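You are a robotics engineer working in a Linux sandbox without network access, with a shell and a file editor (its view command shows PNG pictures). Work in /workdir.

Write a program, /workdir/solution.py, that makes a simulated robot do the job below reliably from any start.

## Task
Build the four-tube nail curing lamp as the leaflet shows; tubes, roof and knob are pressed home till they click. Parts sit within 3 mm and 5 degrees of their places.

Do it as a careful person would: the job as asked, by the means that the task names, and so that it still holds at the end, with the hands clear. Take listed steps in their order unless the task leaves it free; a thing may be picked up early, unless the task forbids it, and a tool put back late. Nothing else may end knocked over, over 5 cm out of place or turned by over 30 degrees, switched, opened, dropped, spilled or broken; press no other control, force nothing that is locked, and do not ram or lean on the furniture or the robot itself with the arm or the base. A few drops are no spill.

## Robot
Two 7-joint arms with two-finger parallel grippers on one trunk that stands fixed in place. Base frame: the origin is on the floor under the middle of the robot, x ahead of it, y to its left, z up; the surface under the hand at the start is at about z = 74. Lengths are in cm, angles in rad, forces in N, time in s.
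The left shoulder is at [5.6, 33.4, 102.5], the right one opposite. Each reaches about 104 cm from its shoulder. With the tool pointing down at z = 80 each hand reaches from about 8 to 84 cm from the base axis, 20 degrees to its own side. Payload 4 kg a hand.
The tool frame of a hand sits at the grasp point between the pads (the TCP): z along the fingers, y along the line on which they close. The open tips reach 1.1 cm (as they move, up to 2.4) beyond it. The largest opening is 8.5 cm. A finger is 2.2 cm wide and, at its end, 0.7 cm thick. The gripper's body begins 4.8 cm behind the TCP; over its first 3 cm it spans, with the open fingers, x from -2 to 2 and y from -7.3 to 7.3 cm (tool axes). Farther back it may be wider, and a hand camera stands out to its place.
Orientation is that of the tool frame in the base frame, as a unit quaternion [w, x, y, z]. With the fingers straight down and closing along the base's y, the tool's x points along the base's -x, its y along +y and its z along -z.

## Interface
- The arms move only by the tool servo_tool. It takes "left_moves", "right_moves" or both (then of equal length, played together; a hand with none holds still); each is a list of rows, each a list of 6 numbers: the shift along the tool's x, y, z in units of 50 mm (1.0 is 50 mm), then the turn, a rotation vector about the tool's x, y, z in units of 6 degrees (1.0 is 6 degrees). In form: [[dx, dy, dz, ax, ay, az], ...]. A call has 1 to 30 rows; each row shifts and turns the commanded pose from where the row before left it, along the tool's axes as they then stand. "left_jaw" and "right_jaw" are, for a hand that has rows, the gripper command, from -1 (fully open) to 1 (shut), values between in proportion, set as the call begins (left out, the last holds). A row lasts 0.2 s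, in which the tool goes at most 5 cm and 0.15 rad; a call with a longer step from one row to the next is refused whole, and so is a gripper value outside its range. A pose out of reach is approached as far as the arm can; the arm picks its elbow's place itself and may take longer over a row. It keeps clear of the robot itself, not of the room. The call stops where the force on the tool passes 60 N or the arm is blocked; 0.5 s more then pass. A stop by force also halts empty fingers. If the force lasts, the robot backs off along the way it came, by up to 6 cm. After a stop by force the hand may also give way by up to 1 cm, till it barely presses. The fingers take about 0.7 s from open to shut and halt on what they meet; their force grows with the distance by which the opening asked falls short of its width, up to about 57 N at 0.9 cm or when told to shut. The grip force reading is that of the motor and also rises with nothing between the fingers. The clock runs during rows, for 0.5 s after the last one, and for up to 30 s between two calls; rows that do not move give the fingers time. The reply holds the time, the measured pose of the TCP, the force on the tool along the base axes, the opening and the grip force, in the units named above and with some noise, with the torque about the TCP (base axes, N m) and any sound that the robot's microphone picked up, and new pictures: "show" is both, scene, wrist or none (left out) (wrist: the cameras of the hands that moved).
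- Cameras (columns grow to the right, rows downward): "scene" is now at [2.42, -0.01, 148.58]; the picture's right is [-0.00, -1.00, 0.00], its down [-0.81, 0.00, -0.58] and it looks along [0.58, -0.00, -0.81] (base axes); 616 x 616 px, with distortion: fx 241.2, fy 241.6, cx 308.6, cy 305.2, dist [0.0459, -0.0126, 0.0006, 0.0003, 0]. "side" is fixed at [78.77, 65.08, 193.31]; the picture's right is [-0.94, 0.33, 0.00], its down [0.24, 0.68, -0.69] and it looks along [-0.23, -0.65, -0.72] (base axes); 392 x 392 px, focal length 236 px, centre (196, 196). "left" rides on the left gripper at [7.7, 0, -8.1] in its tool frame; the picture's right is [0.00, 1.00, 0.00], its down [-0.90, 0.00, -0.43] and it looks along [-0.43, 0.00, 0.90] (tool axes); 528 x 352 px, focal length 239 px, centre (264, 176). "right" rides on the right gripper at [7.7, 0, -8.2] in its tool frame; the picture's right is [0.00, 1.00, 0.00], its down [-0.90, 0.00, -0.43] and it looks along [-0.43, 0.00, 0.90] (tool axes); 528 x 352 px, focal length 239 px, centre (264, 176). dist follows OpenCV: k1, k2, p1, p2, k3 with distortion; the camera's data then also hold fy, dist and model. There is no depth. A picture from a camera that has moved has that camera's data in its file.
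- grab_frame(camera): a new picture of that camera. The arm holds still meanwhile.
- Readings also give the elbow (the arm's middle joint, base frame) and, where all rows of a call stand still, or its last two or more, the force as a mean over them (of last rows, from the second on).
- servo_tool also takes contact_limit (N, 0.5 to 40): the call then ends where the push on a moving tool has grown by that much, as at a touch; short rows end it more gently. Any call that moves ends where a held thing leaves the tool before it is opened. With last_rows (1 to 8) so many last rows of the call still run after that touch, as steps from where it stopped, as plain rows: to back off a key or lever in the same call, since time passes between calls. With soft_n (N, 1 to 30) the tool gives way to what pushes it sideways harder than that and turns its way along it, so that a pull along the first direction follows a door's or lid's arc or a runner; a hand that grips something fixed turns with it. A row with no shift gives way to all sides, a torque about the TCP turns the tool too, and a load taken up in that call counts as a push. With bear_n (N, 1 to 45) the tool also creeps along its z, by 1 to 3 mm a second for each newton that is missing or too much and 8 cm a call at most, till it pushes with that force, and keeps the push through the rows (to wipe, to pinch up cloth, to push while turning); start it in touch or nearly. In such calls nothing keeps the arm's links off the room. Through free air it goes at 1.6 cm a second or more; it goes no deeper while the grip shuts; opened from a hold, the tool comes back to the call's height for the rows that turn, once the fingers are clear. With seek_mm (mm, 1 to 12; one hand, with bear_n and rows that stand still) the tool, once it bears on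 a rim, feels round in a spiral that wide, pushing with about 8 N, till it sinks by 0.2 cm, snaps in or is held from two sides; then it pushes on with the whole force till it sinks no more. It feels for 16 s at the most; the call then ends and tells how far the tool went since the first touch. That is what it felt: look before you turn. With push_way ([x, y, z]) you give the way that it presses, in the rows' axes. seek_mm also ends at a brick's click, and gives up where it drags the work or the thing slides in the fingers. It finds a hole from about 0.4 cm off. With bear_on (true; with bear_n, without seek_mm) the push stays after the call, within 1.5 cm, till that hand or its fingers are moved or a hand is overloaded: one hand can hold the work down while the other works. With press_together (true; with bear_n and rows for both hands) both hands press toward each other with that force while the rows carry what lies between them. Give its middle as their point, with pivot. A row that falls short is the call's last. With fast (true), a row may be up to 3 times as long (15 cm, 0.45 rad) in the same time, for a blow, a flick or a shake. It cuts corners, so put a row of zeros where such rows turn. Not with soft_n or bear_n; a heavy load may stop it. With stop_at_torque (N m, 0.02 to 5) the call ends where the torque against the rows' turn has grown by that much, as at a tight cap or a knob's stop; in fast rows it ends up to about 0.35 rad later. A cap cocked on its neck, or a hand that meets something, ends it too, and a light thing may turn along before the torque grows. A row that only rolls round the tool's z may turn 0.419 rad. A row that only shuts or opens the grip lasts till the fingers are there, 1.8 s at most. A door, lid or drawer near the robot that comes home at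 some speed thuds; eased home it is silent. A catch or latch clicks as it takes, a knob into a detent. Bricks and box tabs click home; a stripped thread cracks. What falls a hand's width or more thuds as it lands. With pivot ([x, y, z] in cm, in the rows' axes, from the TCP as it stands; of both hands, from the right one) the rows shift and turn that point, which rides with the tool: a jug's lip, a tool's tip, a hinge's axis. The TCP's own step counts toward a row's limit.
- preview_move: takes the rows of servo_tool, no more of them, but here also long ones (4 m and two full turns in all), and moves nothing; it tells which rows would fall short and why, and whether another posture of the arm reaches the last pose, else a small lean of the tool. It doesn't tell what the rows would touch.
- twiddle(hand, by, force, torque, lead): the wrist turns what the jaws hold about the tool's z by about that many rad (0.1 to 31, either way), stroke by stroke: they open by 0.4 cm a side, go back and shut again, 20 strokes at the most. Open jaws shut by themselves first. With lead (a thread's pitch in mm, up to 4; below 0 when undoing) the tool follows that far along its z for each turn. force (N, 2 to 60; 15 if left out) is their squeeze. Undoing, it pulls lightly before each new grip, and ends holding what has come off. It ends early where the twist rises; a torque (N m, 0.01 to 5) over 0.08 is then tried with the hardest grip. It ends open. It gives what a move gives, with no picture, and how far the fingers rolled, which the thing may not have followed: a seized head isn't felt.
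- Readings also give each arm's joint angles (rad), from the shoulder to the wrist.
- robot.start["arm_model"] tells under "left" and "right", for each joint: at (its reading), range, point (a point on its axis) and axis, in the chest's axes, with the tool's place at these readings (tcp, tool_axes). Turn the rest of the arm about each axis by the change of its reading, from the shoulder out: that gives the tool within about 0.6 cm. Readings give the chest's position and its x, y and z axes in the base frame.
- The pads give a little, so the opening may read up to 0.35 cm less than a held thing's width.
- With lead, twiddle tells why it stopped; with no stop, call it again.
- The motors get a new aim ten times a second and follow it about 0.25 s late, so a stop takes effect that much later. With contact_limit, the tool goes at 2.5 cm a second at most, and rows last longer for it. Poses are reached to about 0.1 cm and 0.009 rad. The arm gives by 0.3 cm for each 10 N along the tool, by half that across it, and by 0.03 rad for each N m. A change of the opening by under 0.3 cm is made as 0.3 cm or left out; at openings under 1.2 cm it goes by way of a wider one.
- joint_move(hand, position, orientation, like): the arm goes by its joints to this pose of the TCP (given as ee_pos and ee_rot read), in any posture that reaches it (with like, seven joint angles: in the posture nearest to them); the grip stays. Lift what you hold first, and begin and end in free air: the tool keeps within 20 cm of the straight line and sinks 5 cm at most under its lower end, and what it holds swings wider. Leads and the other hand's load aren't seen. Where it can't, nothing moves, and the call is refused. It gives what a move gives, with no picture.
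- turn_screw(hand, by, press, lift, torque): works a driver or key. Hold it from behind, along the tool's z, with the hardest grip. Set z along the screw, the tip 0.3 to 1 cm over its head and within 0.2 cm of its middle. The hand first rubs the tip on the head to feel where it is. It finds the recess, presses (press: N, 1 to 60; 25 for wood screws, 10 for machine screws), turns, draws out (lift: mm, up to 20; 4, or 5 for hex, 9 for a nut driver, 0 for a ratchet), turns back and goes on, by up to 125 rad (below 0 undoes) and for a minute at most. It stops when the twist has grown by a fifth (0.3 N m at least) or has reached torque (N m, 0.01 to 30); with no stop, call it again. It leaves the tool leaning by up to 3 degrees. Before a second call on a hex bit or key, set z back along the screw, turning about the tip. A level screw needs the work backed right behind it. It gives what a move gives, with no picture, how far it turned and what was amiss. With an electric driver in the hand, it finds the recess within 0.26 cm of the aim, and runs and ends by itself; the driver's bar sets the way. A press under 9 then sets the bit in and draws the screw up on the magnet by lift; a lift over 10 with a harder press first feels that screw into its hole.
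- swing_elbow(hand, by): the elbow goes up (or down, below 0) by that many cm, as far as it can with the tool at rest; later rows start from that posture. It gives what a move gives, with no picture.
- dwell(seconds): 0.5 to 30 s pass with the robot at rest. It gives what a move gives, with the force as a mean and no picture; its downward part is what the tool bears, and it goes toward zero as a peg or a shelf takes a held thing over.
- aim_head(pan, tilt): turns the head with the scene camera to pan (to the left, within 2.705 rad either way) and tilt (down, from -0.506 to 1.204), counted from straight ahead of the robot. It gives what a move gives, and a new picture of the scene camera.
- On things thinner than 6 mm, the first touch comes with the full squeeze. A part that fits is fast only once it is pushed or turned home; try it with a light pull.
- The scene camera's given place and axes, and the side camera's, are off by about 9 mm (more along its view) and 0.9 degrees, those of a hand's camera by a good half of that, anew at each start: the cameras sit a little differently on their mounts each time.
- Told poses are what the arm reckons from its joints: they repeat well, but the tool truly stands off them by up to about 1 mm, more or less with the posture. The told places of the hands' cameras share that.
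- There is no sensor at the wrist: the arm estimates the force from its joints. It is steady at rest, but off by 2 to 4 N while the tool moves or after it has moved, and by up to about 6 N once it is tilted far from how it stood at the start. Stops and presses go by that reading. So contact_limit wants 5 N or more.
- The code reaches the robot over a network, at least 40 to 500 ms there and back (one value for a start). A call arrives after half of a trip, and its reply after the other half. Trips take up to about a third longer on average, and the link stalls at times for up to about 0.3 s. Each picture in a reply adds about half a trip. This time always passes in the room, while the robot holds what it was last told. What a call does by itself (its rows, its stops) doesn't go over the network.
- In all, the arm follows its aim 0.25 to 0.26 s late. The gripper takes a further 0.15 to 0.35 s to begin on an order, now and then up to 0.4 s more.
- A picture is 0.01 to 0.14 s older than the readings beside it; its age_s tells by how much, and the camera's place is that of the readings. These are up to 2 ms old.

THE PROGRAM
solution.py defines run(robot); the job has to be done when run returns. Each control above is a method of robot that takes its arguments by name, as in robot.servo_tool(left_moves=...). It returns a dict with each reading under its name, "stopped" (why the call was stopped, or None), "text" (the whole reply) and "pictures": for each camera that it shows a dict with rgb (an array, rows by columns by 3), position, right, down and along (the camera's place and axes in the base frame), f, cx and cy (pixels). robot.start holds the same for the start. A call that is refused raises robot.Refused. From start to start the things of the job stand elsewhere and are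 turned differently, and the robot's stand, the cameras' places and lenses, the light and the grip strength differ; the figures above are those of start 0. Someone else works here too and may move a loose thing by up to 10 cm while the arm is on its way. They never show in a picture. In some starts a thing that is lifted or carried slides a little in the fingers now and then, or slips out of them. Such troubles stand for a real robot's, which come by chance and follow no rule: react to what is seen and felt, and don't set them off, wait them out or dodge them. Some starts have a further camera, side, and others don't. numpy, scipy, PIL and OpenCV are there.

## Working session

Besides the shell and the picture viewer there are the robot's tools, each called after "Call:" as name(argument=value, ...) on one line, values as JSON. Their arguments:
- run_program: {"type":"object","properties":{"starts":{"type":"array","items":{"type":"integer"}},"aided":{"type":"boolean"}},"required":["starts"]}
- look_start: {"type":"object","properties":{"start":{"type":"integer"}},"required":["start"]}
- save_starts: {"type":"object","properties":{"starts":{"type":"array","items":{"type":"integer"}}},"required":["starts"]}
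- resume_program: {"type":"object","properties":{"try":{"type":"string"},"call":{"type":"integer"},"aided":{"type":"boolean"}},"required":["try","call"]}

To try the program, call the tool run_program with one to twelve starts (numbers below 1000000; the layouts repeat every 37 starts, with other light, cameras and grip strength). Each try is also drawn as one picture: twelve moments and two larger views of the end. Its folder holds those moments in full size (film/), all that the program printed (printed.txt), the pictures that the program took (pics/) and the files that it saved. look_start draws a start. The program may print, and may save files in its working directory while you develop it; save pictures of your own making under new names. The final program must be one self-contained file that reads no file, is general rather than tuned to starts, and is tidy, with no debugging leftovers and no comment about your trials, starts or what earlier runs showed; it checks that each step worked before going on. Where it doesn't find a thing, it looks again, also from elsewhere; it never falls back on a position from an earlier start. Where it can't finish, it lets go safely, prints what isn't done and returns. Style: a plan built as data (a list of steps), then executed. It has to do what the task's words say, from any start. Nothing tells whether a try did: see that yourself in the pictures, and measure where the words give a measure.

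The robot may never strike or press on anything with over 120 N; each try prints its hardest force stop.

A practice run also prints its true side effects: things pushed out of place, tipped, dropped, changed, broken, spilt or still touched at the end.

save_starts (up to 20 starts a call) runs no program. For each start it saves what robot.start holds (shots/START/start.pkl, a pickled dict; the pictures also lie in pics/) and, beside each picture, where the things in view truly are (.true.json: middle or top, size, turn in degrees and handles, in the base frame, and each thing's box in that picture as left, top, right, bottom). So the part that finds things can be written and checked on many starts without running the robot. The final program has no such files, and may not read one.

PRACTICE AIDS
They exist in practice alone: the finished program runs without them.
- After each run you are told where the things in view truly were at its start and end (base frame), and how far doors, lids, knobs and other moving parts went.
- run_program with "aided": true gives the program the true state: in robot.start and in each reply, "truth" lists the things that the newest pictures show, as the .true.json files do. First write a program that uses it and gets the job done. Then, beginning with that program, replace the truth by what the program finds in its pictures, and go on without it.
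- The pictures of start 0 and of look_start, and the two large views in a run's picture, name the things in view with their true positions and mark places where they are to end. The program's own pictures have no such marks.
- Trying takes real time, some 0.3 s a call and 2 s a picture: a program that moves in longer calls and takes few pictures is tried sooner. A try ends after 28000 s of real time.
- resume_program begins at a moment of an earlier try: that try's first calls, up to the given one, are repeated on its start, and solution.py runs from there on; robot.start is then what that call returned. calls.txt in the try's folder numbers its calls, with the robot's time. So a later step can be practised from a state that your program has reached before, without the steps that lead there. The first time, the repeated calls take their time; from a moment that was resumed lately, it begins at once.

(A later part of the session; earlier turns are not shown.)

```bash
cd /workdir; cat src/10_*.py src/20_*.py src/30_*.py src/40_*.py
```

```text
"""Build the four-tube nail curing lamp: pan, tubes, walls, roof, knob.

Lengths are in cm and poses are 4x4 matrices in the robot's base frame.
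"""
import itertools
from collections import Counter, defaultdict
from dataclasses import dataclass, field, replace
from functools import cached_property
from typing import Callable

import cv2
import numpy as np
from scipy.spatial.transform import Rotation


class Trouble(Exception):
    """A step did not work out."""


class Setback(Trouble):
    """A step has to be done again, but nothing calls for a fresh look at the table."""


# ---------------------------------------------------------------- geometry

UP = np.array([0.0, 0.0, 1.0])


def pose(rotation=np.eye(3), position=(0, 0, 0)):
    T = np.eye(4)
    T[:3, :3], T[:3, 3] = rotation, position
    return T


def shift(x, y, z):
    return pose(position=(x, y, z))


def turn(axis, degrees):
    return pose(Rotation.from_euler(axis, degrees, degrees=True).as_matrix())


def nudge(step):
    """Pose from a shift and a rotation vector."""
    return pose(cv2.Rodrigues(np.array(step[3:], float))[0], step[:3])


def inverse(T):
    return pose(T[:3, :3].T, -T[:3, :3].T @ T[:3, 3])


def apply(T, points):
    return np.asarray(points, float) @ T[:3, :3].T + T[:3, 3]


def moved(T, by):
    return pose(T[:3, :3], T[:3, 3] + by)


def raised(T, by):
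    return moved(T, by * UP)


def difference(A, B):
    """Shift and rotation vector from one pose to another, along the first one's axes."""
    D = inverse(A) @ B
    return np.r_[D[:3, 3], Rotation.from_matrix(D[:3, :3]).as_rotvec()]


def between(A, B, share):
    return A @ nudge(share * difference(A, B))


def apart(A, B):
    """Distance and angle (degrees) between two poses."""
    step = difference(A, B)
    return np.linalg.norm(step[:3]), np.degrees(np.linalg.norm(step[3:]))


def heading(vector):
    return np.degrees(np.arctan2(vector[1], vector[0]))


def levelled(T):
    return shift(*T[:3, 3]) @ turn("z", heading(T[:, 0]))


def tilt(T):
    return np.degrees(np.arccos(np.clip(T[2, 2], -1, 1)))


def unit(v):
    return v / np.maximum(np.linalg.norm(v, axis=-1, keepdims=True), 1e-9)


# ---------------------------------------------------------------- the arms

FULL_GAP = 8.53
GIVE = 0.055  # cm by which an arm yields to each newton
SWIVELS = np.radians(np.arange(-40, 81, 10))


def finger_reach(gap):
    """How far the fingertips stand beyond the TCP at this opening."""
    return np.sqrt(5.7 ** 2 - (gap / 2 - 0.7) ** 2) - 3.347


def hand_balls(gap):
    """Balls (x, y, z, radius) in the tool frame that cover gripper and camera."""
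    half, tip = gap / 2, finger_reach(gap)
    finger = [(0, half + 0.5, tip - 1.2, 1.2), (0, half + 0.7, tip - 3.2, 1.4),
              (0, half + 1.2, tip - 5.4, 2.0), (0, 0.5 * half + 3.6, -6.3, 2.0)]
    mirrored = [(x, -y, z, r) for x, y, z, r in finger]
    return np.array(finger + mirrored + [
        (0, 0, -9.5, 4.3), (0, 0, -14, 4.6), (0, 0, -19, 4.7), (0, 0, -25, 4.8),
        (7.9, 1.2, -9.8, 2.4), (7.9, -1.2, -9.8, 2.4), (5.5, 0, -12.5, 2.5), (-3.8, 0, -11.5, 2.9),
        (7, 2, -18.5, 3), (7, -2, -18.5, 3)])


def placed_balls(T, balls):
    return np.c_[apply(T, balls[:, :3]), balls[:, 3]]


def clearance(balls, others):
    """Least gap between two sets of balls; the first may be a stack of sets."""
    gaps = np.linalg.norm(balls[..., :, None, :3] - others[:, :3], axis=-1)
    return (gaps - balls[..., :, None, 3] - others[:, 3]).min(axis=(-1, -2))


def zyz(R):
    """Euler angles about z, y, z of a stack of rotations, the middle one positive."""
    return np.stack([np.arctan2(R[:, 1, 2], R[:, 0, 2]), np.arccos(np.clip(R[:, 2, 2], -1, 1)),
                     np.arctan2(R[:, 2, 1], -R[:, 2, 0])], axis=1)


class Arm:
    """An arm as a ball shoulder, a hinge elbow and a ball wrist."""

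    def __init__(self, model, chest):
        T, points, axes = np.eye(4), [], []
        for at, point, axis in zip(model["at"], np.array(model["point"]), np.array(model["axis"])):
            points.append(apply(T, point))
            axes.append(T[:3, :3] @ axis)
            R = cv2.Rodrigues(-at * unit(axis))[0]
            T = T @ pose(R, point - R @ point)
        tool = T @ pose(np.array(model["tool_axes"]).T, model["tcp"])
        self.sign = np.sign(np.sum(axes, axis=1))
        self.range = np.array(model["range"])
        self.shoulder = chest + (*points[0][:2], points[1][2])
        self.upper = points[3][2] - points[1][2]
        self.fore = points[5][2] - points[3][2]
        self.palm = tool[2, 3] - points[5][2]
        self.flange = np.round(tool[:3, :3])

    def forward(self, q):
        """Elbow, wrist and tool pose at these joint angles."""
        a = q * self.sign
        upper = Rotation.from_euler("ZYZ", a[:3]).as_matrix()
        fore = upper @ Rotation.from_euler("Y", a[3]).as_matrix()
        R = fore @ Rotation.from_euler("ZYZ", a[4:]).as_matrix() @ self.flange
        elbow = self.shoulder + self.upper * upper[:, 2]
        wrist = elbow + self.fore * fore[:, 2]
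        return elbow, wrist, pose(R, wrist + self.palm * R[:, 2])

    def link_balls(self, elbow, wrist):
        steps = np.linspace(0, 1, 6)[:, None]
        elbow, wrist = elbow[..., None, :], wrist[..., None, :]
        centres = np.concatenate([self.shoulder + steps[2:] * (elbow - self.shoulder),
                                  elbow + steps[1:] * (wrist - elbow)], axis=-2)
        return np.concatenate([centres, np.full(centres.shape[:-1] + (1,), 6.0)], axis=-1)

    def eased(self, T):
        """The pose drawn in towards the shoulder until the arm has some stretch left."""
        out = T[:3, 3] - self.palm * T[:3, 2] - self.shoulder
        allowed = np.sqrt(max((self.upper + self.fore - 2.5) ** 2 - out[2] ** 2, 0))
        out[2] = 0
        return moved(T, -unit(out) * np.clip(np.linalg.norm(out) - allowed, 0, 14))

    def postures(self, T):
        """For each elbow swivel: joint angles, how awkward they are, and the links' balls."""
        wrist = T[:3, 3] - self.palm * T[:3, 2]
        span = np.linalg.norm(wrist - self.shoulder)
        slack = self.upper + self.fore - span
        if slack < 0.3 or span < 26:
            return None
        along = (wrist - self.shoulder) / span
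        left = unit(np.cross(UP, along))
        foot = (self.upper ** 2 - self.fore ** 2 + span ** 2) / (2 * span)
        ring = (np.cos(SWIVELS)[:, None] * np.cross(along, left)
                + np.sin(SWIVELS)[:, None] * left * np.sign(self.shoulder[1]))
        elbow = self.shoulder + foot * along + np.sqrt(self.upper ** 2 - foot ** 2) * ring
        z1, z2 = unit(elbow - self.shoulder), unit(wrist - elbow)
        hinge = unit(np.cross(z1, z2))
        upper = np.stack([np.cross(hinge, z1), hinge, z1], axis=2)
        fore = np.stack([np.cross(hinge, z2), hinge, z2], axis=2)
        q = self.sign * np.c_[zyz(upper), np.arccos(np.sum(z1 * z2, axis=1)),
                              zyz(fore.transpose(0, 2, 1) @ T[:3, :3] @ self.flange.T)]
        room = np.minimum(q - self.range[:, 0], self.range[:, 1] - q)
        room = np.minimum(np.delete(room, 3, axis=1).min(axis=1), np.abs(q[:, 5]) - 0.1)
        room = np.minimum(room, self.range[3, 1] + 0.1 - q[:, 3])
        cost = (0.6 * (SWIVELS - 0.35) ** 2 + 30 * np.maximum(0.35 - room, 0) ** 2
                + 0.25 * max(3 - slack, 0) ** 2 + np.where(room < 0.08, np.inf, 0))
        return q, cost, self.link_balls(elbow, wrist)

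    def posture_for(self, poses, others=None):
        """Cost and joint angles of the easiest posture for a short path of tool poses."""
        options = [self.postures(T) for T in poses]
        if any(option is None for option in options):
            return np.inf, None
        cost = np.max([option[1] for option in options], axis=0)
        for (q0, _, _), (q1, _, _) in zip(options, options[1:]):
            cost[np.abs(q1 - q0).max(axis=1) > 2] = np.inf
        if others is not None:
            gap = np.min([clearance(option[2], others) for option in options], axis=0)
            cost += 0.05 * np.maximum(8 - gap, 0) ** 2 + np.where(gap < 1.5, np.inf, 0)
        best = np.argmin(cost)
        return cost[best], options[0][0][best]



class Hand:
    """One arm with its gripper and camera. Both hands share the readings and the sounds heard."""

    def __init__(self, robot, name, readings, sounds):
        self.robot, self.name, self.readings, self.sounds = robot, name, readings, sounds
        self.arm = Arm(robot.start["arm_model"][name], np.array(robot.start["chest position"]))
        self.side = np.sign(self.arm.shoulder[1])
        self.other = self.load = None
        self.aim = self.tool  # the commanded pose, from which the next rows count
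        picture = robot.start["pictures"][name]
        axes = np.array([picture["right"], picture["down"], picture["along"]]).T
        self.told_mount = inverse(self.tool) @ pose(Rotation.from_matrix(axes).as_matrix(), picture["position"])
        self.mount, self.sample = self.told_mount, picture
        self.balance = np.ones(3, np.float32)

    @property
    def tool(self):
        w, x, y, z = self.readings[self.name + "_ee_rot"]
        return pose(Rotation.from_quat([x, y, z, w]).as_matrix(), self.readings[self.name + "_ee_pos"])

    @property
    def gap(self):
        return self.readings[self.name + "_finger_gap"]

    @property
    def force(self):
        return np.array(self.readings[self.name + "_ft_force"])

    @property
    def joints(self):
        return np.array(self.readings[self.name + "_joint angles"])

    @property
    def clicked(self):
        return any("snap" in sound for sound in self.sounds)

    def bulk(self, T):
        """Balls that cover the gripper and its load at a tool pose."""
        balls = placed_balls(T, hand_balls(self.gap))
        return np.r_[balls, placed_balls(T @ self.load.held, part_balls(self.load.step.kind))] if self.load else balls

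    def balls(self):
        return np.r_[self.arm.link_balls(*self.arm.forward(self.joints)[:2]), self.bulk(self.tool)]

    def check_load(self):
        if self.load and self.gap < 0.4 * self.load.grip.width:
            self.load = None
            raise Trouble("it slipped out of the fingers")

    def follow(self, poses, gap=None, **options):
        """Send one row for each of up to 30 tool poses."""
        chain = [self.aim, *poses]
        steps = [difference(A, B) for A, B in zip(chain, poses)]
        rows = [[*(step[:3] / 5).tolist(), *(np.degrees(step[3:]) / 6).tolist()] for step in steps]
        if gap is not None:
            options[self.name + "_jaw"] = float(np.clip(1 - 2 * gap / FULL_GAP, -1, 1))
        reply = self.robot.servo_tool(**{self.name + "_moves": rows}, **options)
        self.readings.update(reply)
        self.sounds.append(str(reply.get("heard")))
        self.aim = chain[-1]
        if reply["stopped"]:
            line = [between(A, B, share) for A, B in zip(chain, poses) for share in np.linspace(0, 1, 11)]
            self.aim = min(line, key=lambda T: np.linalg.norm(difference(T, self.tool) * (1, 1, 1, 10, 10, 10)))
        self.check_load()
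        return reply

    def move(self, target, stride=4.0, rest=0, **options):
        """Go straight to a tool pose, by rows of at most `stride`."""
        distance, angle = apart(self.aim, target)
        count = int(np.clip(np.ceil(max(distance / stride, angle / 7)), 1, 30 - rest))
        path = [between(self.aim, target, (row + 1) / count) for row in range(count)]
        return self.follow(path + [target] * rest, **options)

    def glide(self, target, **options):
        """A move through free air, which has to arrive."""
        stopped = self.move(target, **options)["stopped"]
        if stopped or apart(self.tool, target)[0] > 1:
            raise Trouble(f"the {self.name} hand did not get there ({stopped or 'out of reach'})")

    def move_by(self, way, **options):
        return self.move(moved(self.aim, way), **options)

    def rest(self, rows=3, **options):
        return self.follow([self.aim] * rows, **options)

    def press(self, way, force):
        """Bear along a way in the base frame, yielding to a push from the side."""
        aside, bearing = self.force - way * (way @ self.force), min(force, 45)
        start = moved(self.aim, GIVE * unit(aside) * max(np.linalg.norm(aside) - 4, 0))
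        self.follow([start] * 7, bear_n=bearing, push_way=(self.aim[:3, :3].T @ way).tolist())
        # The aim now lies beyond the tool by as much as the arm gives.
        self.aim = moved(self.aim, way * (way @ (self.tool - self.aim)[:3, 3] + GIVE * bearing))
        if force > bearing and not self.clicked:
            self.move_by(way * GIVE * (force - bearing), stride=0.1, rest=3)

    def seek(self, way):
        """Bear lightly along a way and feel round in a spiral until the load sinks in."""
        self.rest(bear_n=10, seek_mm=5, push_way=(self.aim[:3, :3].T @ way).tolist())
        self.aim = moved(self.aim, (self.tool - self.aim)[:3, 3])

    def ease(self):
        """Stop pushing."""
        self.move_by((self.tool - self.aim)[:3, 3], stride=0.5)

    def reset_aim(self):
        """In free air: give up an aim that the arm plainly does not stand at."""
        distance, angle = apart(self.aim, self.tool)
        if distance > 0.2 or angle > 0.7:
            self.aim = self.tool

    def swing(self, target, joints, halvings=3):
        """Go by the joints to a pose; where the robot finds no way in one go, in shorter legs."""
        x, y, z, w = Rotation.from_matrix(target[:3, :3]).as_quat().tolist()
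        try:
            reply = self.robot.joint_move(hand=self.name, position=target[:3, 3].tolist(),
                                          orientation=[w, x, y, z], like=joints.tolist())
        except self.robot.Refused as refusal:
            if not halvings:
                raise Trouble(f"the {self.name} arm finds no way there") from refusal
            middle = (self.joints + joints) / 2
            self.swing(self.arm.forward(middle)[2], middle, halvings - 1)
            return self.swing(target, joints, halvings - 1)
        self.readings.update(reply)
        self.aim = self.tool if reply["stopped"] else target
        self.check_load()
        if reply["stopped"]:
            raise Trouble(f"the {self.name} arm was stopped ({reply['stopped']})")

    def look(self, **options):
        picture = self.rest(1, show="wrist", **options)["pictures"][self.name]
        return View(self, picture, self.tool, self.gap)

# ---------------------------------------------------------------- the lamp and its parts
# The body's frame lies under the middle of its base plate, y towards the socket housing.
# Every part's frame is parallel to it once the part is in its place.

FLOOR, HOUSING_FACE, HOUSING_BACK, HOUSING_TOP = 1.1, 5.0, 10.5, 9.2
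SHAFT = (7.0, 7.75)
SOCKETS = [(-8.1, 5.2), (8.1, 5.2), (-2.7, 7.2), (2.7, 7.2)]  # x and z, the low ones first
PAN_LIP = -8.41
WALL_PLAY = 0.58  # an opening of the fingers that steadies a wall without holding it

# Opposite corners of each part's bounding box.
BOUNDS = {"pan": ((-9.5, -6.7, 0), (9.5, 6.7, 1.6)), "tube": ((-1.6, -7.75, -1), (1.6, 7.75, 1)),
          "wall": ((-0.2, -7.25, 0), (0.2, 7.25, 7.7)), "roof": ((-11.9, -6.95, 0), (11.9, 6.95, 2.8)),
          "knob": ((-1.1, -1.1, 0), (1.1, 1.1, 1.6)), "body": ((-12.2, -10.5, 0), (12.2, 10.5, HOUSING_TOP))}


def tube_seat(number):
    x, z = SOCKETS[number]
    return shift(x, -1.55, z)


def part_balls(kind):
    low, high = np.array(BOUNDS[kind])
    axes = [np.linspace(a, b, 2 + int((b - a) / 5)) for a, b in zip(low, high)]
    return np.array([(*point, 0.1) for point in itertools.product(*axes)])


@dataclass
class Grip:
    """A way to hold a part: the tool's pose in the part's frame."""
    tool: np.ndarray
    width: float
    opening: float
    cost: float
    twist: float = 0.0  # degrees by which the jaws may stand askew while they take the part


def grip(spot, facing, lean, width, opening, cost=0.0, twist=0.0):
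    """Fingertips reach down to `spot`; the camera stands towards `facing`, and the wrist leans that way."""
    lift = 1.1 * abs(np.sin(np.radians(lean)))
    tool = (raised(shift(*spot), lift) @ turn("z", facing) @ turn("y", lean) @ turn("x", 180)
            @ shift(0, 0, -finger_reach(width)))
    return Grip(tool, width, opening, cost + 0.1 * twist ** 2, twist)


GRIPS = {
    "pan": [grip((0, -6.5, 0.45), facing, lean, 0.4, 2.6, (lean / 10) ** 2)
            for facing in (0, 180) for lean in (-15, 0, 15)],
    "tube": [grip((0, 5.1, -0.8), -90, lean, 3.2, 4.3, ((lean - 20) / 12) ** 2)
             for lean in (5, 10, 15, 20, 25, 30, 35)],
    "wall": [grip((0, 0, 5.6), facing, lean, 0.4, 2.2, (lean / 20) ** 2, twist)
             for facing in (90, -90) for lean in (-30, -20, -10, 0, 10, 20, 25)
             for twist in (0, -3, 3, -6, 6, -8, 8)],
    "roof": [grip((0, 0, 1.4), facing, lean, 1.4, 4.0, (lean / 10) ** 2, twist)
             for facing in (0, 180) for lean in (-20, -10, 0, 10, 20) for twist in (0, -4, 4)]
            + [grip((0, 0, 1.4), facing, lean, 7.0, FULL_GAP, 2 + (lean / 10) ** 2)
               for facing in (90, -90) for lean in (-20, -10, 0, 10, 20)],
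    "knob": [grip((0, 0, 0.25), facing, lean, 2.2, 4.5, (lean / 14) ** 2 + 0.3 * (lean < 0))
             for facing in range(0, 360, 15) for lean in (-25, -15, 0, 10, 20, 25, 30)],
}

# Turns about the upright that leave a part looking the same.
SYMMETRY = {"pan": (0,), "tube": (0,), "wall": (0, 180), "roof": (0, 180), "knob": range(0, 360, 15)}

# From above its place a part comes down to this point (body frame, from its place) and then goes straight in.
LEAD_IN = {"pan": (0, -0.6, 2.5), "tube": (0, -2.3, 0), "wall": (0, 0, 2.0),
           "roof": (0, -0.1, 2.0), "knob": (0, 0, 2.0)}
```

```bash
cd /workdir; cat src/42_*.py src/44_*.py src/46_*.py
```

```text
# ---------------------------------------------------------------- outlines of the things
# An edge runs from a to b between two faces. Its cue names what sets the inner side apart.

ANY, DARK, PINK, PURPLE, GOLD = range(5)


def edge(a, b, normal, other, cue, radius=0.0, outward=None):
    outward = np.add(normal, other) if outward is None else outward
    return [(np.array(a, float), np.array(b, float), normal, other, outward, cue, radius)]


def block(low, high, cue, radius=0.0, without=()):
    """Edges of a box, apart from those of the faces named in `without`, such as "-z"."""
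    edges, bounds = [], np.array([low, high], float)
    for along in range(3):
        i, j = (along + 1) % 3, (along + 2) % 3
        for si, sj in itertools.product((0, 1), repeat=2):
            if {"-+"[si] + "xyz"[i], "-+"[sj] + "xyz"[j]} & set(without):
                continue
            ends = bounds + np.eye(3)[along] * [[radius], [-radius]]
            ends[:, i], ends[:, j] = bounds[si, i], bounds[sj, j]
            edges += edge(*ends, np.eye(3)[i] * (2 * si - 1), np.eye(3)[j] * (2 * sj - 1), cue, radius)
    return edges


def patch(centre, half_a, half_b, cue):
    """Edges of a flat mark that faces towards half_a x half_b."""
    centre, half_a, half_b = np.array([centre, half_a, half_b], float)
    normal = unit(np.cross(half_a, half_b))
    return [e for out, along in ((half_a, half_b), (-half_a, half_b), (half_b, half_a), (-half_b, half_a))
            for e in edge(centre + out - along, centre + out + along, normal, normal, cue, outward=out)]


def rod(a, b, radius, cue):
    """The two contours of a cylinder."""
    none = np.zeros(3)
    return edge(a, b, none, none, cue, radius) + edge(b, a, none, none, cue, radius)


def rim(z, radius, facing, cue):
    angles = np.linspace(0, 2 * np.pi, 25)
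    ring = np.c_[np.cos(angles), np.sin(angles), np.zeros(25)]
    return [e for a, b in zip(ring, ring[1:])
            for e in edge(radius * a + z * UP, radius * b + z * UP, facing * UP, unit(a + b), cue)]


class Shape:
    """Points along a thing's edges, and the boxes with which it hides what lies behind it."""

    def __init__(self, rows, boxes=()):
        self.rows, self.boxes = np.array(rows), np.array(boxes, float).reshape(-1, 2, 3)
        self.point, self.tangent, self.normal, self.other, self.outward = np.split(self.rows[:, :15], 5, axis=1)
        self.cue, self.radius = self.rows[:, 15].astype(int), self.rows[:, 16]

    def joined(self, other, at, with_edges):
        rows = other.rows + np.r_[at, np.zeros(14)]
        return Shape(np.r_[self.rows, rows] if with_edges else self.rows, np.r_[self.boxes, other.boxes + at])


def dotted(edges, spacing):
    rows = []
    for a, b, normal, other, outward, cue, radius in edges:
        count = max(1, int(np.linalg.norm(b - a) / spacing))
        for share in (np.arange(count) + 0.5) / count:
            rows.append([*(a + share * (b - a)), *unit(b - a), *normal, *other, *outward, cue, radius])
    return rows


def both_sides(low, high):
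    return [(low, high), ((-high[0], *low[1:]), (-low[0], *high[1:]))]


def body_shape():
    plate = ((-12.2, -10.5, 0), (12.2, 10.5, 0.9))
    housing = ((-12.2, HOUSING_FACE, FLOOR), (12.2, HOUSING_BACK, HOUSING_TOP))
    tracks = both_sides((10.65, -10.25, FLOOR), (11.77, HOUSING_FACE, 2.3))
    edges = block(*plate, ANY, without=["-z"]) + block(*housing, ANY, 0.3, ["-z"])
    for track in tracks:
        edges += block(*track, ANY, without=["-z", "+y"])
    for x in (-11.2, 11.2):
        edges += patch((x, -2.6, 2.3), (0.235, 0, 0), (0, 7.3, 0), DARK)
    for x, z in SOCKETS:
        edges += patch((x, HOUSING_FACE, z), (1.35, 0, 0), (0, 0, 0.45), DARK)
    edges += rod((*SHAFT, HOUSING_TOP), (*SHAFT, HOUSING_TOP + 1), 0.3, DARK)
    return Shape(dotted(edges, 0.6), [plate, housing] + tracks)


def pan_shape():
    plate, lip = ((-9.52, -6.3, 0), (9.52, 6.72, 0.22)), ((-9.45, -6.71, 0), (9.45, -6.31, 1.55))
    return Shape(dotted(block(*plate, ANY, without=["-z", "-y"]) + block(*lip, PINK), 0.5), [plate, lip])


def tube_shape():
    base, post = ((-1.55, 3.85, -0.9), (1.55, 6.53, 0.9)), ((-0.57, 6.53, -0.36), (0.57, 7.75, 0.36))
    glass = ((-1.1, -7.6, -0.4), (1.1, 3.85, 0.4))
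    edges = block(*base, PURPLE, 0.08) + block(*post, PURPLE, without=["-y"])
    for x in (-0.71, 0.71):
        edges += rod((x, -7.2, 0), (x, 3.7, 0), 0.59, ANY)
    return Shape(dotted(edges, 0.35), [base, post, glass])


def wall_shape():
    sheet = ((-0.19, -7.21, 0), (0.19, 7.21, 7.66))
    edges = block(*sheet, PINK, without=["-z"])
    for x in (-0.22, 0.22):
        face = (np.sign(x), 0, 0)
        edges += edge((x, -6.59, 7), (x, 6.59, 7), face, face, PINK, outward=-UP)
        for y in (-6.59, 6.59):
            edges += edge((x, y, 1.5), (x, y, 7), face, face, PINK, outward=(0, -y, 0))
    return Shape(dotted(edges, 0.35), [sheet])


def wall_front_shape():
    front = ((-0.19, -7.21, 1.2), (0.19, -3, 7.66))
    return Shape(dotted(block(*front, PINK, without=["-z", "+y"]), 0.12), [front])


def roof_shape():
    sheet, handle = ((-11.89, -6.95, 0.9), (11.89, 6.95, 1.17)), ((-3.45, -0.68, 1.17), (3.45, 0.68, 2.72))
    edges = block(*sheet, PINK, without=["-z"]) + block(*handle, ANY, without=["-z"])
    return Shape(dotted(edges, 0.5), [sheet, handle] + both_sides((11.55, -6.95, 0), (11.89, 6.95, 0.9)))


def knob_shape():
    edges = rod((0, 0, 0.1), (0, 0, 1.5), 1.14, GOLD) + rim(1.57, 1.08, 1, GOLD) + rim(0.05, 1.1, -1, GOLD)
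    return Shape(dotted(edges, 0.2))


# Outline of a fully open finger as the hand's camera sees it, in the tool frame.
FINGER_OUTLINE = [
    [(-1.1, 4.27, -2.6), (-1.1, 4.27, 0.4)], [(-0.9, 4.27, 1.08), (0.9, 4.27, 1.08)],
    [(1.1, 4.33, 0.76), (1.1, 4.9, 0.76)], [(1.1, 4.9, 0.65), (1.1, 4.9, 0.1)],
    [(0.7, 5.59, -1.5), (0.7, 5.6, -2.5)]]


def finger_shape():
    edges, eye = [], np.array([7.7, 0, -8.1])
    for side in (1, -1):
        for a, b in np.array(FINGER_OUTLINE) * (1, side, 1):
            edges += edge(a, b, eye - a, a - eye, DARK, outward=side * np.cross(eye - a, b - a))
    return Shape(dotted(edges, 0.14))


def finger_boxes(gap):
    half, tip = gap / 2, finger_reach(gap)
    boxes = [((-1.2, half - 0.02, tip - 3.8), (1.2, half + 0.8, tip)),
             ((-1.2, half + 0.7, tip - 3.8), (1.2, half + 1.6, tip - 0.8)),
             ((-2.1, half + 0.1, -9), (2.1, half + 5, tip - 3.5)),
             ((-2.1, 0, -9), (2.1, half + 0.1, tip - 5.2))]
    return np.array(boxes + [((low[0], -high[1], low[2]), (high[0], -low[1], high[2])) for low, high in boxes])


def gripper_boxes(gap):
    return np.r_[finger_boxes(gap), [((-4.5, -4.5, -35), (4.5, 4.5, -8)), ((4, -3.5, -14), (10.3, 3.5, -7.5))]]


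SHAPES = {"body": body_shape(), "pan": pan_shape(), "tube": tube_shape(), "wall": wall_shape(),
          "wall front": wall_front_shape(), "roof": roof_shape(), "knob": knob_shape(), "fingers": finger_shape()}


# ---------------------------------------------------------------- fitting outlines to pictures

class View:
    """A picture from a hand's camera, with the tool pose at which it was taken."""

    def __init__(self, hand, picture, tool, gap):
        self.hand, self.tool, self.gap = hand, tool, gap
        self.raw = picture["rgb"]
        self.screens = [(tool, finger_boxes(gap)), (hand.other.tool, gripper_boxes(hand.other.gap))]
        self.focal = picture["f"]
        self.centre = np.array([picture["cx"], picture["cy"]]) - 0.5

    @property
    def camera(self):
        return self.tool @ self.hand.mount

    def pixels(self, seen):
        """Pixel positions of points given in the camera's frame."""
        return seen[..., :2] / np.maximum(seen[..., 2:], 0.5) * self.focal + self.centre

    def inside(self, pixels, margin=3):
        return np.all((pixels > margin) & (pixels < np.array(self.raw.shape[1::-1]) - 1 - margin), axis=-1)

    def colours(self, pixels):
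        """White-balanced colours at a two-dimensional array of pixel positions."""
        found = cv2.remap(self.exact, pixels.astype(np.float32), None, cv2.INTER_LINEAR, borderMode=cv2.BORDER_REPLICATE)
        return found * self.hand.balance

    @cached_property
    def exact(self):
        return self.raw.astype(np.float32)

    @cached_property
    def classes(self):
        return colour_classes(self)

    def from_above(self, points):
        """The colour classes at a grid of points in the room."""
        seen = apply(inverse(self.camera), points)
        pixels = self.pixels(seen).astype(np.float32)
        return np.array([cv2.remap(layer, pixels, None, cv2.INTER_LINEAR) for layer in self.classes]) * (seen[..., 2] > 1)


def cue_levels(rgb):
    """For each cue, a level that is higher on the thing than round it."""
    r, g, b = np.moveaxis(np.log(rgb + 12), -1, 0)
    return np.stack([0 * r, -g, np.minimum(r - g, 2 * (b - g) + 0.2), np.minimum(b - g, 4 * (r - g) + 0.2), r - b])


def hidden(eye, points, boxes):
    """Which points are screened from the eye by any of the boxes."""
    if not len(boxes):
        return np.zeros(len(points), bool)
    ray = points - eye
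    ray[np.abs(ray) < 1e-9] = 1e-9
    a, b = (boxes[:, 0, None] + 0.02 - eye) / ray, (boxes[:, 1, None] - 0.02 - eye) / ray
    enter, leave = np.minimum(a, b).max(axis=-1), np.maximum(a, b).min(axis=-1)
    return ((enter < leave) & (leave > 0) & (enter < 1 - 0.12 / np.linalg.norm(ray, axis=-1))).any(axis=0)


def visible_outline(shape, T, view, screens):
    """The edge points that a view should show: position, tangent, outward way, cue, sample number."""
    eye = apply(inverse(T), view.camera[:3, 3])
    sight = unit(eye - shape.point)
    facing = np.stack([np.sum(shape.normal * sight, axis=1), np.sum(shape.other * sight, axis=1)])
    is_rod = ~shape.normal.any(axis=1)
    crease = (facing.min(axis=0) > 0.02) & np.any(shape.normal != shape.other, axis=1)
    across = unit(np.cross(shape.tangent, sight))
    across *= np.where(np.sum(across * shape.outward, axis=1) < 0, -1, 1)[:, None]
    bulge = np.where(crease[:, None], unit(shape.outward), across)
    point = shape.point + shape.radius[:, None] * (bulge - shape.normal - shape.other)
    keep = np.flatnonzero(is_rod | (facing.max(axis=0) > 0.02))
    keep = keep[view.inside(view.pixels(apply(inverse(view.camera) @ T, point[keep])))]
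    keep = keep[~hidden(eye, (shape.point + shape.radius[:, None] * across * is_rod[:, None])[keep], shape.boxes)]
    for frame, boxes in screens:
        keep = keep[~hidden(apply(inverse(frame) @ T, eye), apply(inverse(frame) @ T, point[keep]), boxes)]
    return point[keep], shape.tangent[keep], across[keep], np.where(crease, ANY, shape.cue)[keep], keep


def seek_edges(view, to_camera, outline, spread):
    """Look across each edge point for the edge: offsets in pixels, weights, and the offsets' derivatives."""
    point, tangent, across, cue, _ = outline
    seen = apply(to_camera, point)
    pixel = view.pixels(seen)
    along = unit(view.pixels(apply(to_camera, point + 0.05 * tangent)) - pixel)
    normal = along[:, ::-1] * (1, -1)
    normal *= np.sign(np.sum(normal * (view.pixels(apply(to_camera, point + 0.05 * across)) - pixel), axis=1))[:, None]
    steps = np.arange(-np.ceil(2.2 * spread) - 3, np.ceil(2.2 * spread) + 3.1)
    line = pixel[:, None] + steps[:, None] * normal[:, None]
    profile = sum(view.colours(line + side * along[:, None]) for side in (-1.2, 0, 1.2)) / 3
    slope = np.linalg.norm(profile[:, 2:] - profile[:, :-2], axis=-1) / 3.5
    before, strength, after = slope[:, :-2], slope[:, 1:-1], slope[:, 2:]
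    level = cue_levels(profile)[cue, np.arange(len(cue))]
    fits = (cue[:, None] == ANY) | (level[:, :-4] + level[:, 1:-3] - level[:, 3:-1] - level[:, 4:] > 0.04)
    peak = (strength >= before) & (strength > after) & (strength > 1.8) & fits
    offset = steps[2:-2] + 0.5 * (after - before) / np.maximum(2 * strength - before - after, 1e-3)
    weight = peak * strength / (strength + 6)
    pick = np.arange(len(cue)), np.argmax(weight * np.exp(-0.5 * (steps[2:-2] / spread) ** 2), axis=1)
    gradient = np.c_[normal, -np.sum(normal * seen[:, :2], axis=1) / seen[:, 2]] * view.focal / seen[:, 2:]
    by_camera = -np.c_[gradient, np.cross(seen, gradient)]
    gradient = gradient @ to_camera[:3, :3]
    return np.where(peak[pick], offset[pick], 99), weight[pick], np.c_[gradient, np.cross(point, gradient)], by_camera


def leeway(*values):
    """Standard deviations of a pose: three in cm, then three in degrees."""
    return np.r_[values[:3], np.radians(values[3:])] + 1e-6


@dataclass
class Fit:
    pose: np.ndarray
    support: float  # share of the expected edge points that were found
    count: int


PIXEL_NOISE = 1.2  # generous, as the errors along one edge go together


def edge_equations(shape, T, view, screens, spread):
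    """Weighted edge offsets of one view with their derivatives by the thing's and the camera's pose."""
    if shape is not SHAPES["fingers"]:
        screens = [*screens, *view.screens]
    outline = visible_outline(shape, T, view, screens)
    if not len(outline[0]):
        return np.zeros(0), np.zeros((0, 6)), np.zeros((0, 6)), np.zeros(0)
    offset, weight, by_thing, by_camera = seek_edges(view, inverse(view.camera) @ T, outline, spread)
    root = np.sqrt(weight / (1 + (offset / (0.6 * spread)) ** 2) ** 2) / PIXEL_NOISE
    found = np.minimum(2.5 * weight, 1) * np.exp(-0.5 * (offset / 0.9) ** 2)
    return offset * root, by_thing * root[:, None], by_camera * root[:, None], found


def narrowing(spread):
    return np.r_[np.geomspace(spread, 1.2, 7), 1.2, 1.2]


@dataclass
class Target:
    """A thing to be fitted. `sigma` ties it to the guess, along the axes of `pivot` (a frame that rides on it)."""
    shape: Shape
    guess: np.ndarray
    sigma: np.ndarray
    screens: list = ()
    pivot: np.ndarray = field(default_factory=pose)


def carried_over(pivot):
    """The matrix that turns a small motion of a frame into one of the thing on which it rides."""
    R, t = pivot[:3, :3], pivot[:3, 3]
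    return np.block([[R, np.cross(t, R.T).T], [np.zeros((3, 3)), R]])


def fit_together(targets, views, spread, adrift=None):
    """Refine poses until the things' edges lie on those in the pictures. The view `adrift` may shift a little."""
    guesses = [target.guess @ target.pivot for target in targets] + [(adrift or views[0]).camera]
    sigma = np.concatenate([target.sigma for target in targets] + [leeway(0.12, 0.12, 0.12, 0.2, 0.2, 0.2)])
    frames = guesses
    for spread in narrowing(spread):
        normal = np.diag(sigma ** -2)
        pull = -normal @ np.concatenate([difference(A, B) for A, B in zip(guesses, frames)])
        found = [[] for _ in targets]
        for (index, target), view in itertools.product(enumerate(targets), views):
            offset, by_thing, by_camera, hits = edge_equations(
                target.shape, frames[index] @ inverse(target.pivot), view, target.screens, spread)
            J = np.zeros((len(offset), len(sigma)))
            J[:, 6 * index:6 * index + 6] = by_thing @ carried_over(target.pivot)
            J[:, -6:] = by_camera * (view is adrift)
            normal, pull = normal + J.T @ J, pull + J.T @ offset
            found[index].extend(hits)
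        frames = [T @ nudge(step) for T, step in zip(frames, np.linalg.solve(normal, pull).reshape(-1, 6))]
        if adrift:
            adrift.tool = frames[-1] @ inverse(adrift.hand.mount)
    return [Fit(T @ inverse(target.pivot), sum(hits) / max(len(hits), 12), len(hits))
            for T, target, hits in zip(frames, targets, found)]


def fit(target, views, spread=5.0, starts=()):
    """Fit one thing; where its edges match poorly, start afresh from poses round the guess."""
    best, = fit_together([target], views, spread)
    for start in starts:
        if best.support > 0.82:
            break
        guess = target.guess @ target.pivot @ start @ inverse(target.pivot)
        other, = fit_together([replace(target, guess=guess)], views, spread)
        if other.support > best.support + 0.04:
            best = other
    return best


def around(*steps):
    return [shift(x * step, y * step, 0) for step in steps for x, y in ((1, 0), (-1, 0), (0, 1), (0, -1))]


# ---------------------------------------------------------------- finding things by their colours

CELL = 0.25
WHITE, PLAIN, ROSE, VIOLET, BRASS, GREEN, BUSY = range(7)


def ramp(value, low, high):
    return np.clip((value - low) / (high - low), 0, 1)


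def colour_classes(view):
    """For each pixel, how well it fits each of the colours; a last channel says that it is not hidden."""
    r, g, b = np.moveaxis(np.log(cv2.GaussianBlur(view.exact, (0, 0), 0.7) * view.hand.balance + 12), -1, 0)
    light = np.minimum(np.minimum(r, g), b)
    plain = ramp(np.hypot(r - g, b - g), 0.13, 0.05)
    classes = np.stack([ramp(light - np.percentile(light, 97), -0.4, -0.1) * (0.5 + 0.5 * plain), plain,
                        ramp(r - g, 0.04, 0.13) * ramp(b - g, -0.13, -0.04) * ramp(r - b, -0.04, 0.03),
                        ramp(b - g, 0.15, 0.3) * ramp(r - g, -0.08, 0.02),
                        ramp(r - b, 0.35, 0.8), ramp(g - r, 0.03, 0.09),
                        ramp(np.hypot(*np.gradient(cv2.GaussianBlur(b, (0, 0), 1))), 0.015, 0.06), np.ones_like(r)])
    free = np.ones(r.shape, np.uint8)
    for box in finger_boxes(view.gap):
        corners = apply(inverse(view.hand.mount), list(itertools.product(*box.T)))
        cv2.fillConvexPoly(free, cv2.convexHull(view.pixels(corners).astype(np.int32)), 0)
    return (classes * free).astype(np.float32)


def area(x, y, z, colour, weight):
    """A mark: points spread over a level rectangle, which should (or with a weight below 0 should not) show a colour."""
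    axes = [np.linspace(a, b, 1 + int(np.ceil(np.sqrt(1.5 * (b - a))))) for a, b in (x, y)]
    points = np.array(list(itertools.product(*axes)))
    return [(points, z, colour, weight / len(points))]


def border(x, y, z, colour, weight):
    return [mark for xs, ys in (((x[0], x[0]), y), ((x[1], x[1]), y), (x, (y[0], y[0])), (x, (y[1], y[1])))
            for mark in area(xs, ys, z, colour, weight / 4)]


MARKS = {
    "body": area((-11.6, 11.6), (5.6, 9.9), 9.2, WHITE, 0.6) + area((-9, 9), (-10, -9), 1.1, WHITE, 0.2)
            + area((-9, 9), (-9, -1), 1.1, WHITE, 0.2) + area((-11, 11), (-11.5, -11.5), 1.1, WHITE, -0.3)
            + area((-13.2, -13.2), (-10, 0), 1.1, WHITE, -0.15) + area((13.2, 13.2), (-10, 0), 1.1, WHITE, -0.15)
            + border((-13, 13), (4.2, 11.3), 9.2, WHITE, -0.3),
    "pan": area((-9, 9), (-6.5, -6.5), 1.2, ROSE, 0.6) + area((-8.5, 8.5), (-3, 5.8), 0, PLAIN, 0.4)
           + border((-10.6, 10.6), (-8.3, 7.8), 0, PLAIN, -0.25) + border((-8.5, 8.5), (-9, -3.5), 1.2, ROSE, -0.6),
    "tube": area((-1.1, 1.1), (4.3, 6.1), 1, VIOLET, 0.6) + border((-2.7, 2.7), (2.2, 8.8), 1, VIOLET, -0.6)
            + area((-0.7, -0.7), (-7, 2), 0.6, PLAIN, 0.2) + area((0.7, 0.7), (-7, 2), 0.6, PLAIN, 0.2),
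    "wall": area((0, 0), (-6.8, 6.8), 7.6, ROSE, 1) + border((-1.4, 1.4), (-8.2, 8.2), 7.6, ROSE, -1.2),
    "roof": border((-11.2, 11.2), (-6.2, 6.2), 1.2, ROSE, 0.6) + border((-6, 6), (-3.5, 3.5), 1.2, ROSE, 0.4)
            + border((-12.8, 12.8), (-7.9, 7.9), 1.2, ROSE, -0.6),
    "knob": area((-0.7, 0.7), (-0.7, 0.7), 0.8, BRASS, 1) + area((-0.8, 0.8), (-0.8, 0.8), 0.8, BUSY, 0.6)
            + border((-2.3, 2.3), (-2.3, 2.3), 0.8, BRASS, -1) + border((-2.3, 2.3), (-2.3, 2.3), 0.8, BUSY, -0.8),
}
HEADINGS = {"body": range(0, 360, 4), "pan": range(0, 360, 3), "tube": range(0, 360, 5),
            "wall": range(0, 180, 3), "roof": range(0, 180, 4), "knob": (0,)}


def candidates(kind, views, level, centre, reach, count):
    """The most promising upright poses within reach of a centre, with their scores."""
    margin = int(18 / CELL)
    xs, ys = (np.arange(c - r - margin * CELL, c + r + margin * CELL, CELL) for c, r in zip(centre, reach))
    ground = np.stack([*np.meshgrid(xs, ys, indexing="ij"), np.full((len(xs), len(ys)), level)], axis=-1)
    maps = {}
    for z in {mark[1] for mark in MARKS[kind]}:
        total = sum(view.from_above(ground + z * UP) for view in views)
        maps[z] = total / np.maximum(total[-1], 1)
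    size = np.array([len(xs), len(ys)]) - 2 * margin
    best, best_heading = np.full(size, -np.inf, np.float32), np.zeros(size)
    for angle in HEADINGS[kind]:
        score = np.zeros(size, np.float32)
        for points, z, colour, weight in MARKS[kind]:
            for i, j in np.round(points @ turn("z", angle)[:2, :2].T / CELL).astype(int) + margin:
                score += np.float32(weight) * maps[z][colour, i:i + size[0], j:j + size[1]]
        best_heading[score > best] = angle
        best = np.maximum(best, score)
    found = []
    for _ in range(count):
        i, j = np.unravel_index(np.argmax(best), size)
        if best[i, j] > 0.2:
            found.append((best[i, j], shift(xs[i + margin], ys[j + margin], level) @ turn("z", best_heading[i, j])))
        cv2.circle(best, (int(j), int(i)), int(2 / CELL), 0, -1)
    return found


def table_outline(views, level):
    """The convex outline of the green table top."""
    ground = np.stack([*np.mgrid[0:130, -90:90], np.full((130, 180), level)], axis=-1)
    total = sum(view.from_above(ground) for view in views)
    green = (total[GREEN] > 0.5 * np.maximum(total[-1], 1)).astype(np.uint8)
    _, labels, stats, _ = cv2.connectedComponentsWithStats(cv2.erode(green, np.ones((2, 2))))
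    large = np.flatnonzero(stats[1:, cv2.CC_STAT_AREA] > 60) + 1
    points = ground[np.isin(labels, large)] if len(large) else ground.reshape(-1, 3)
    return cv2.convexHull(points[:, :2].astype(np.float32))
```

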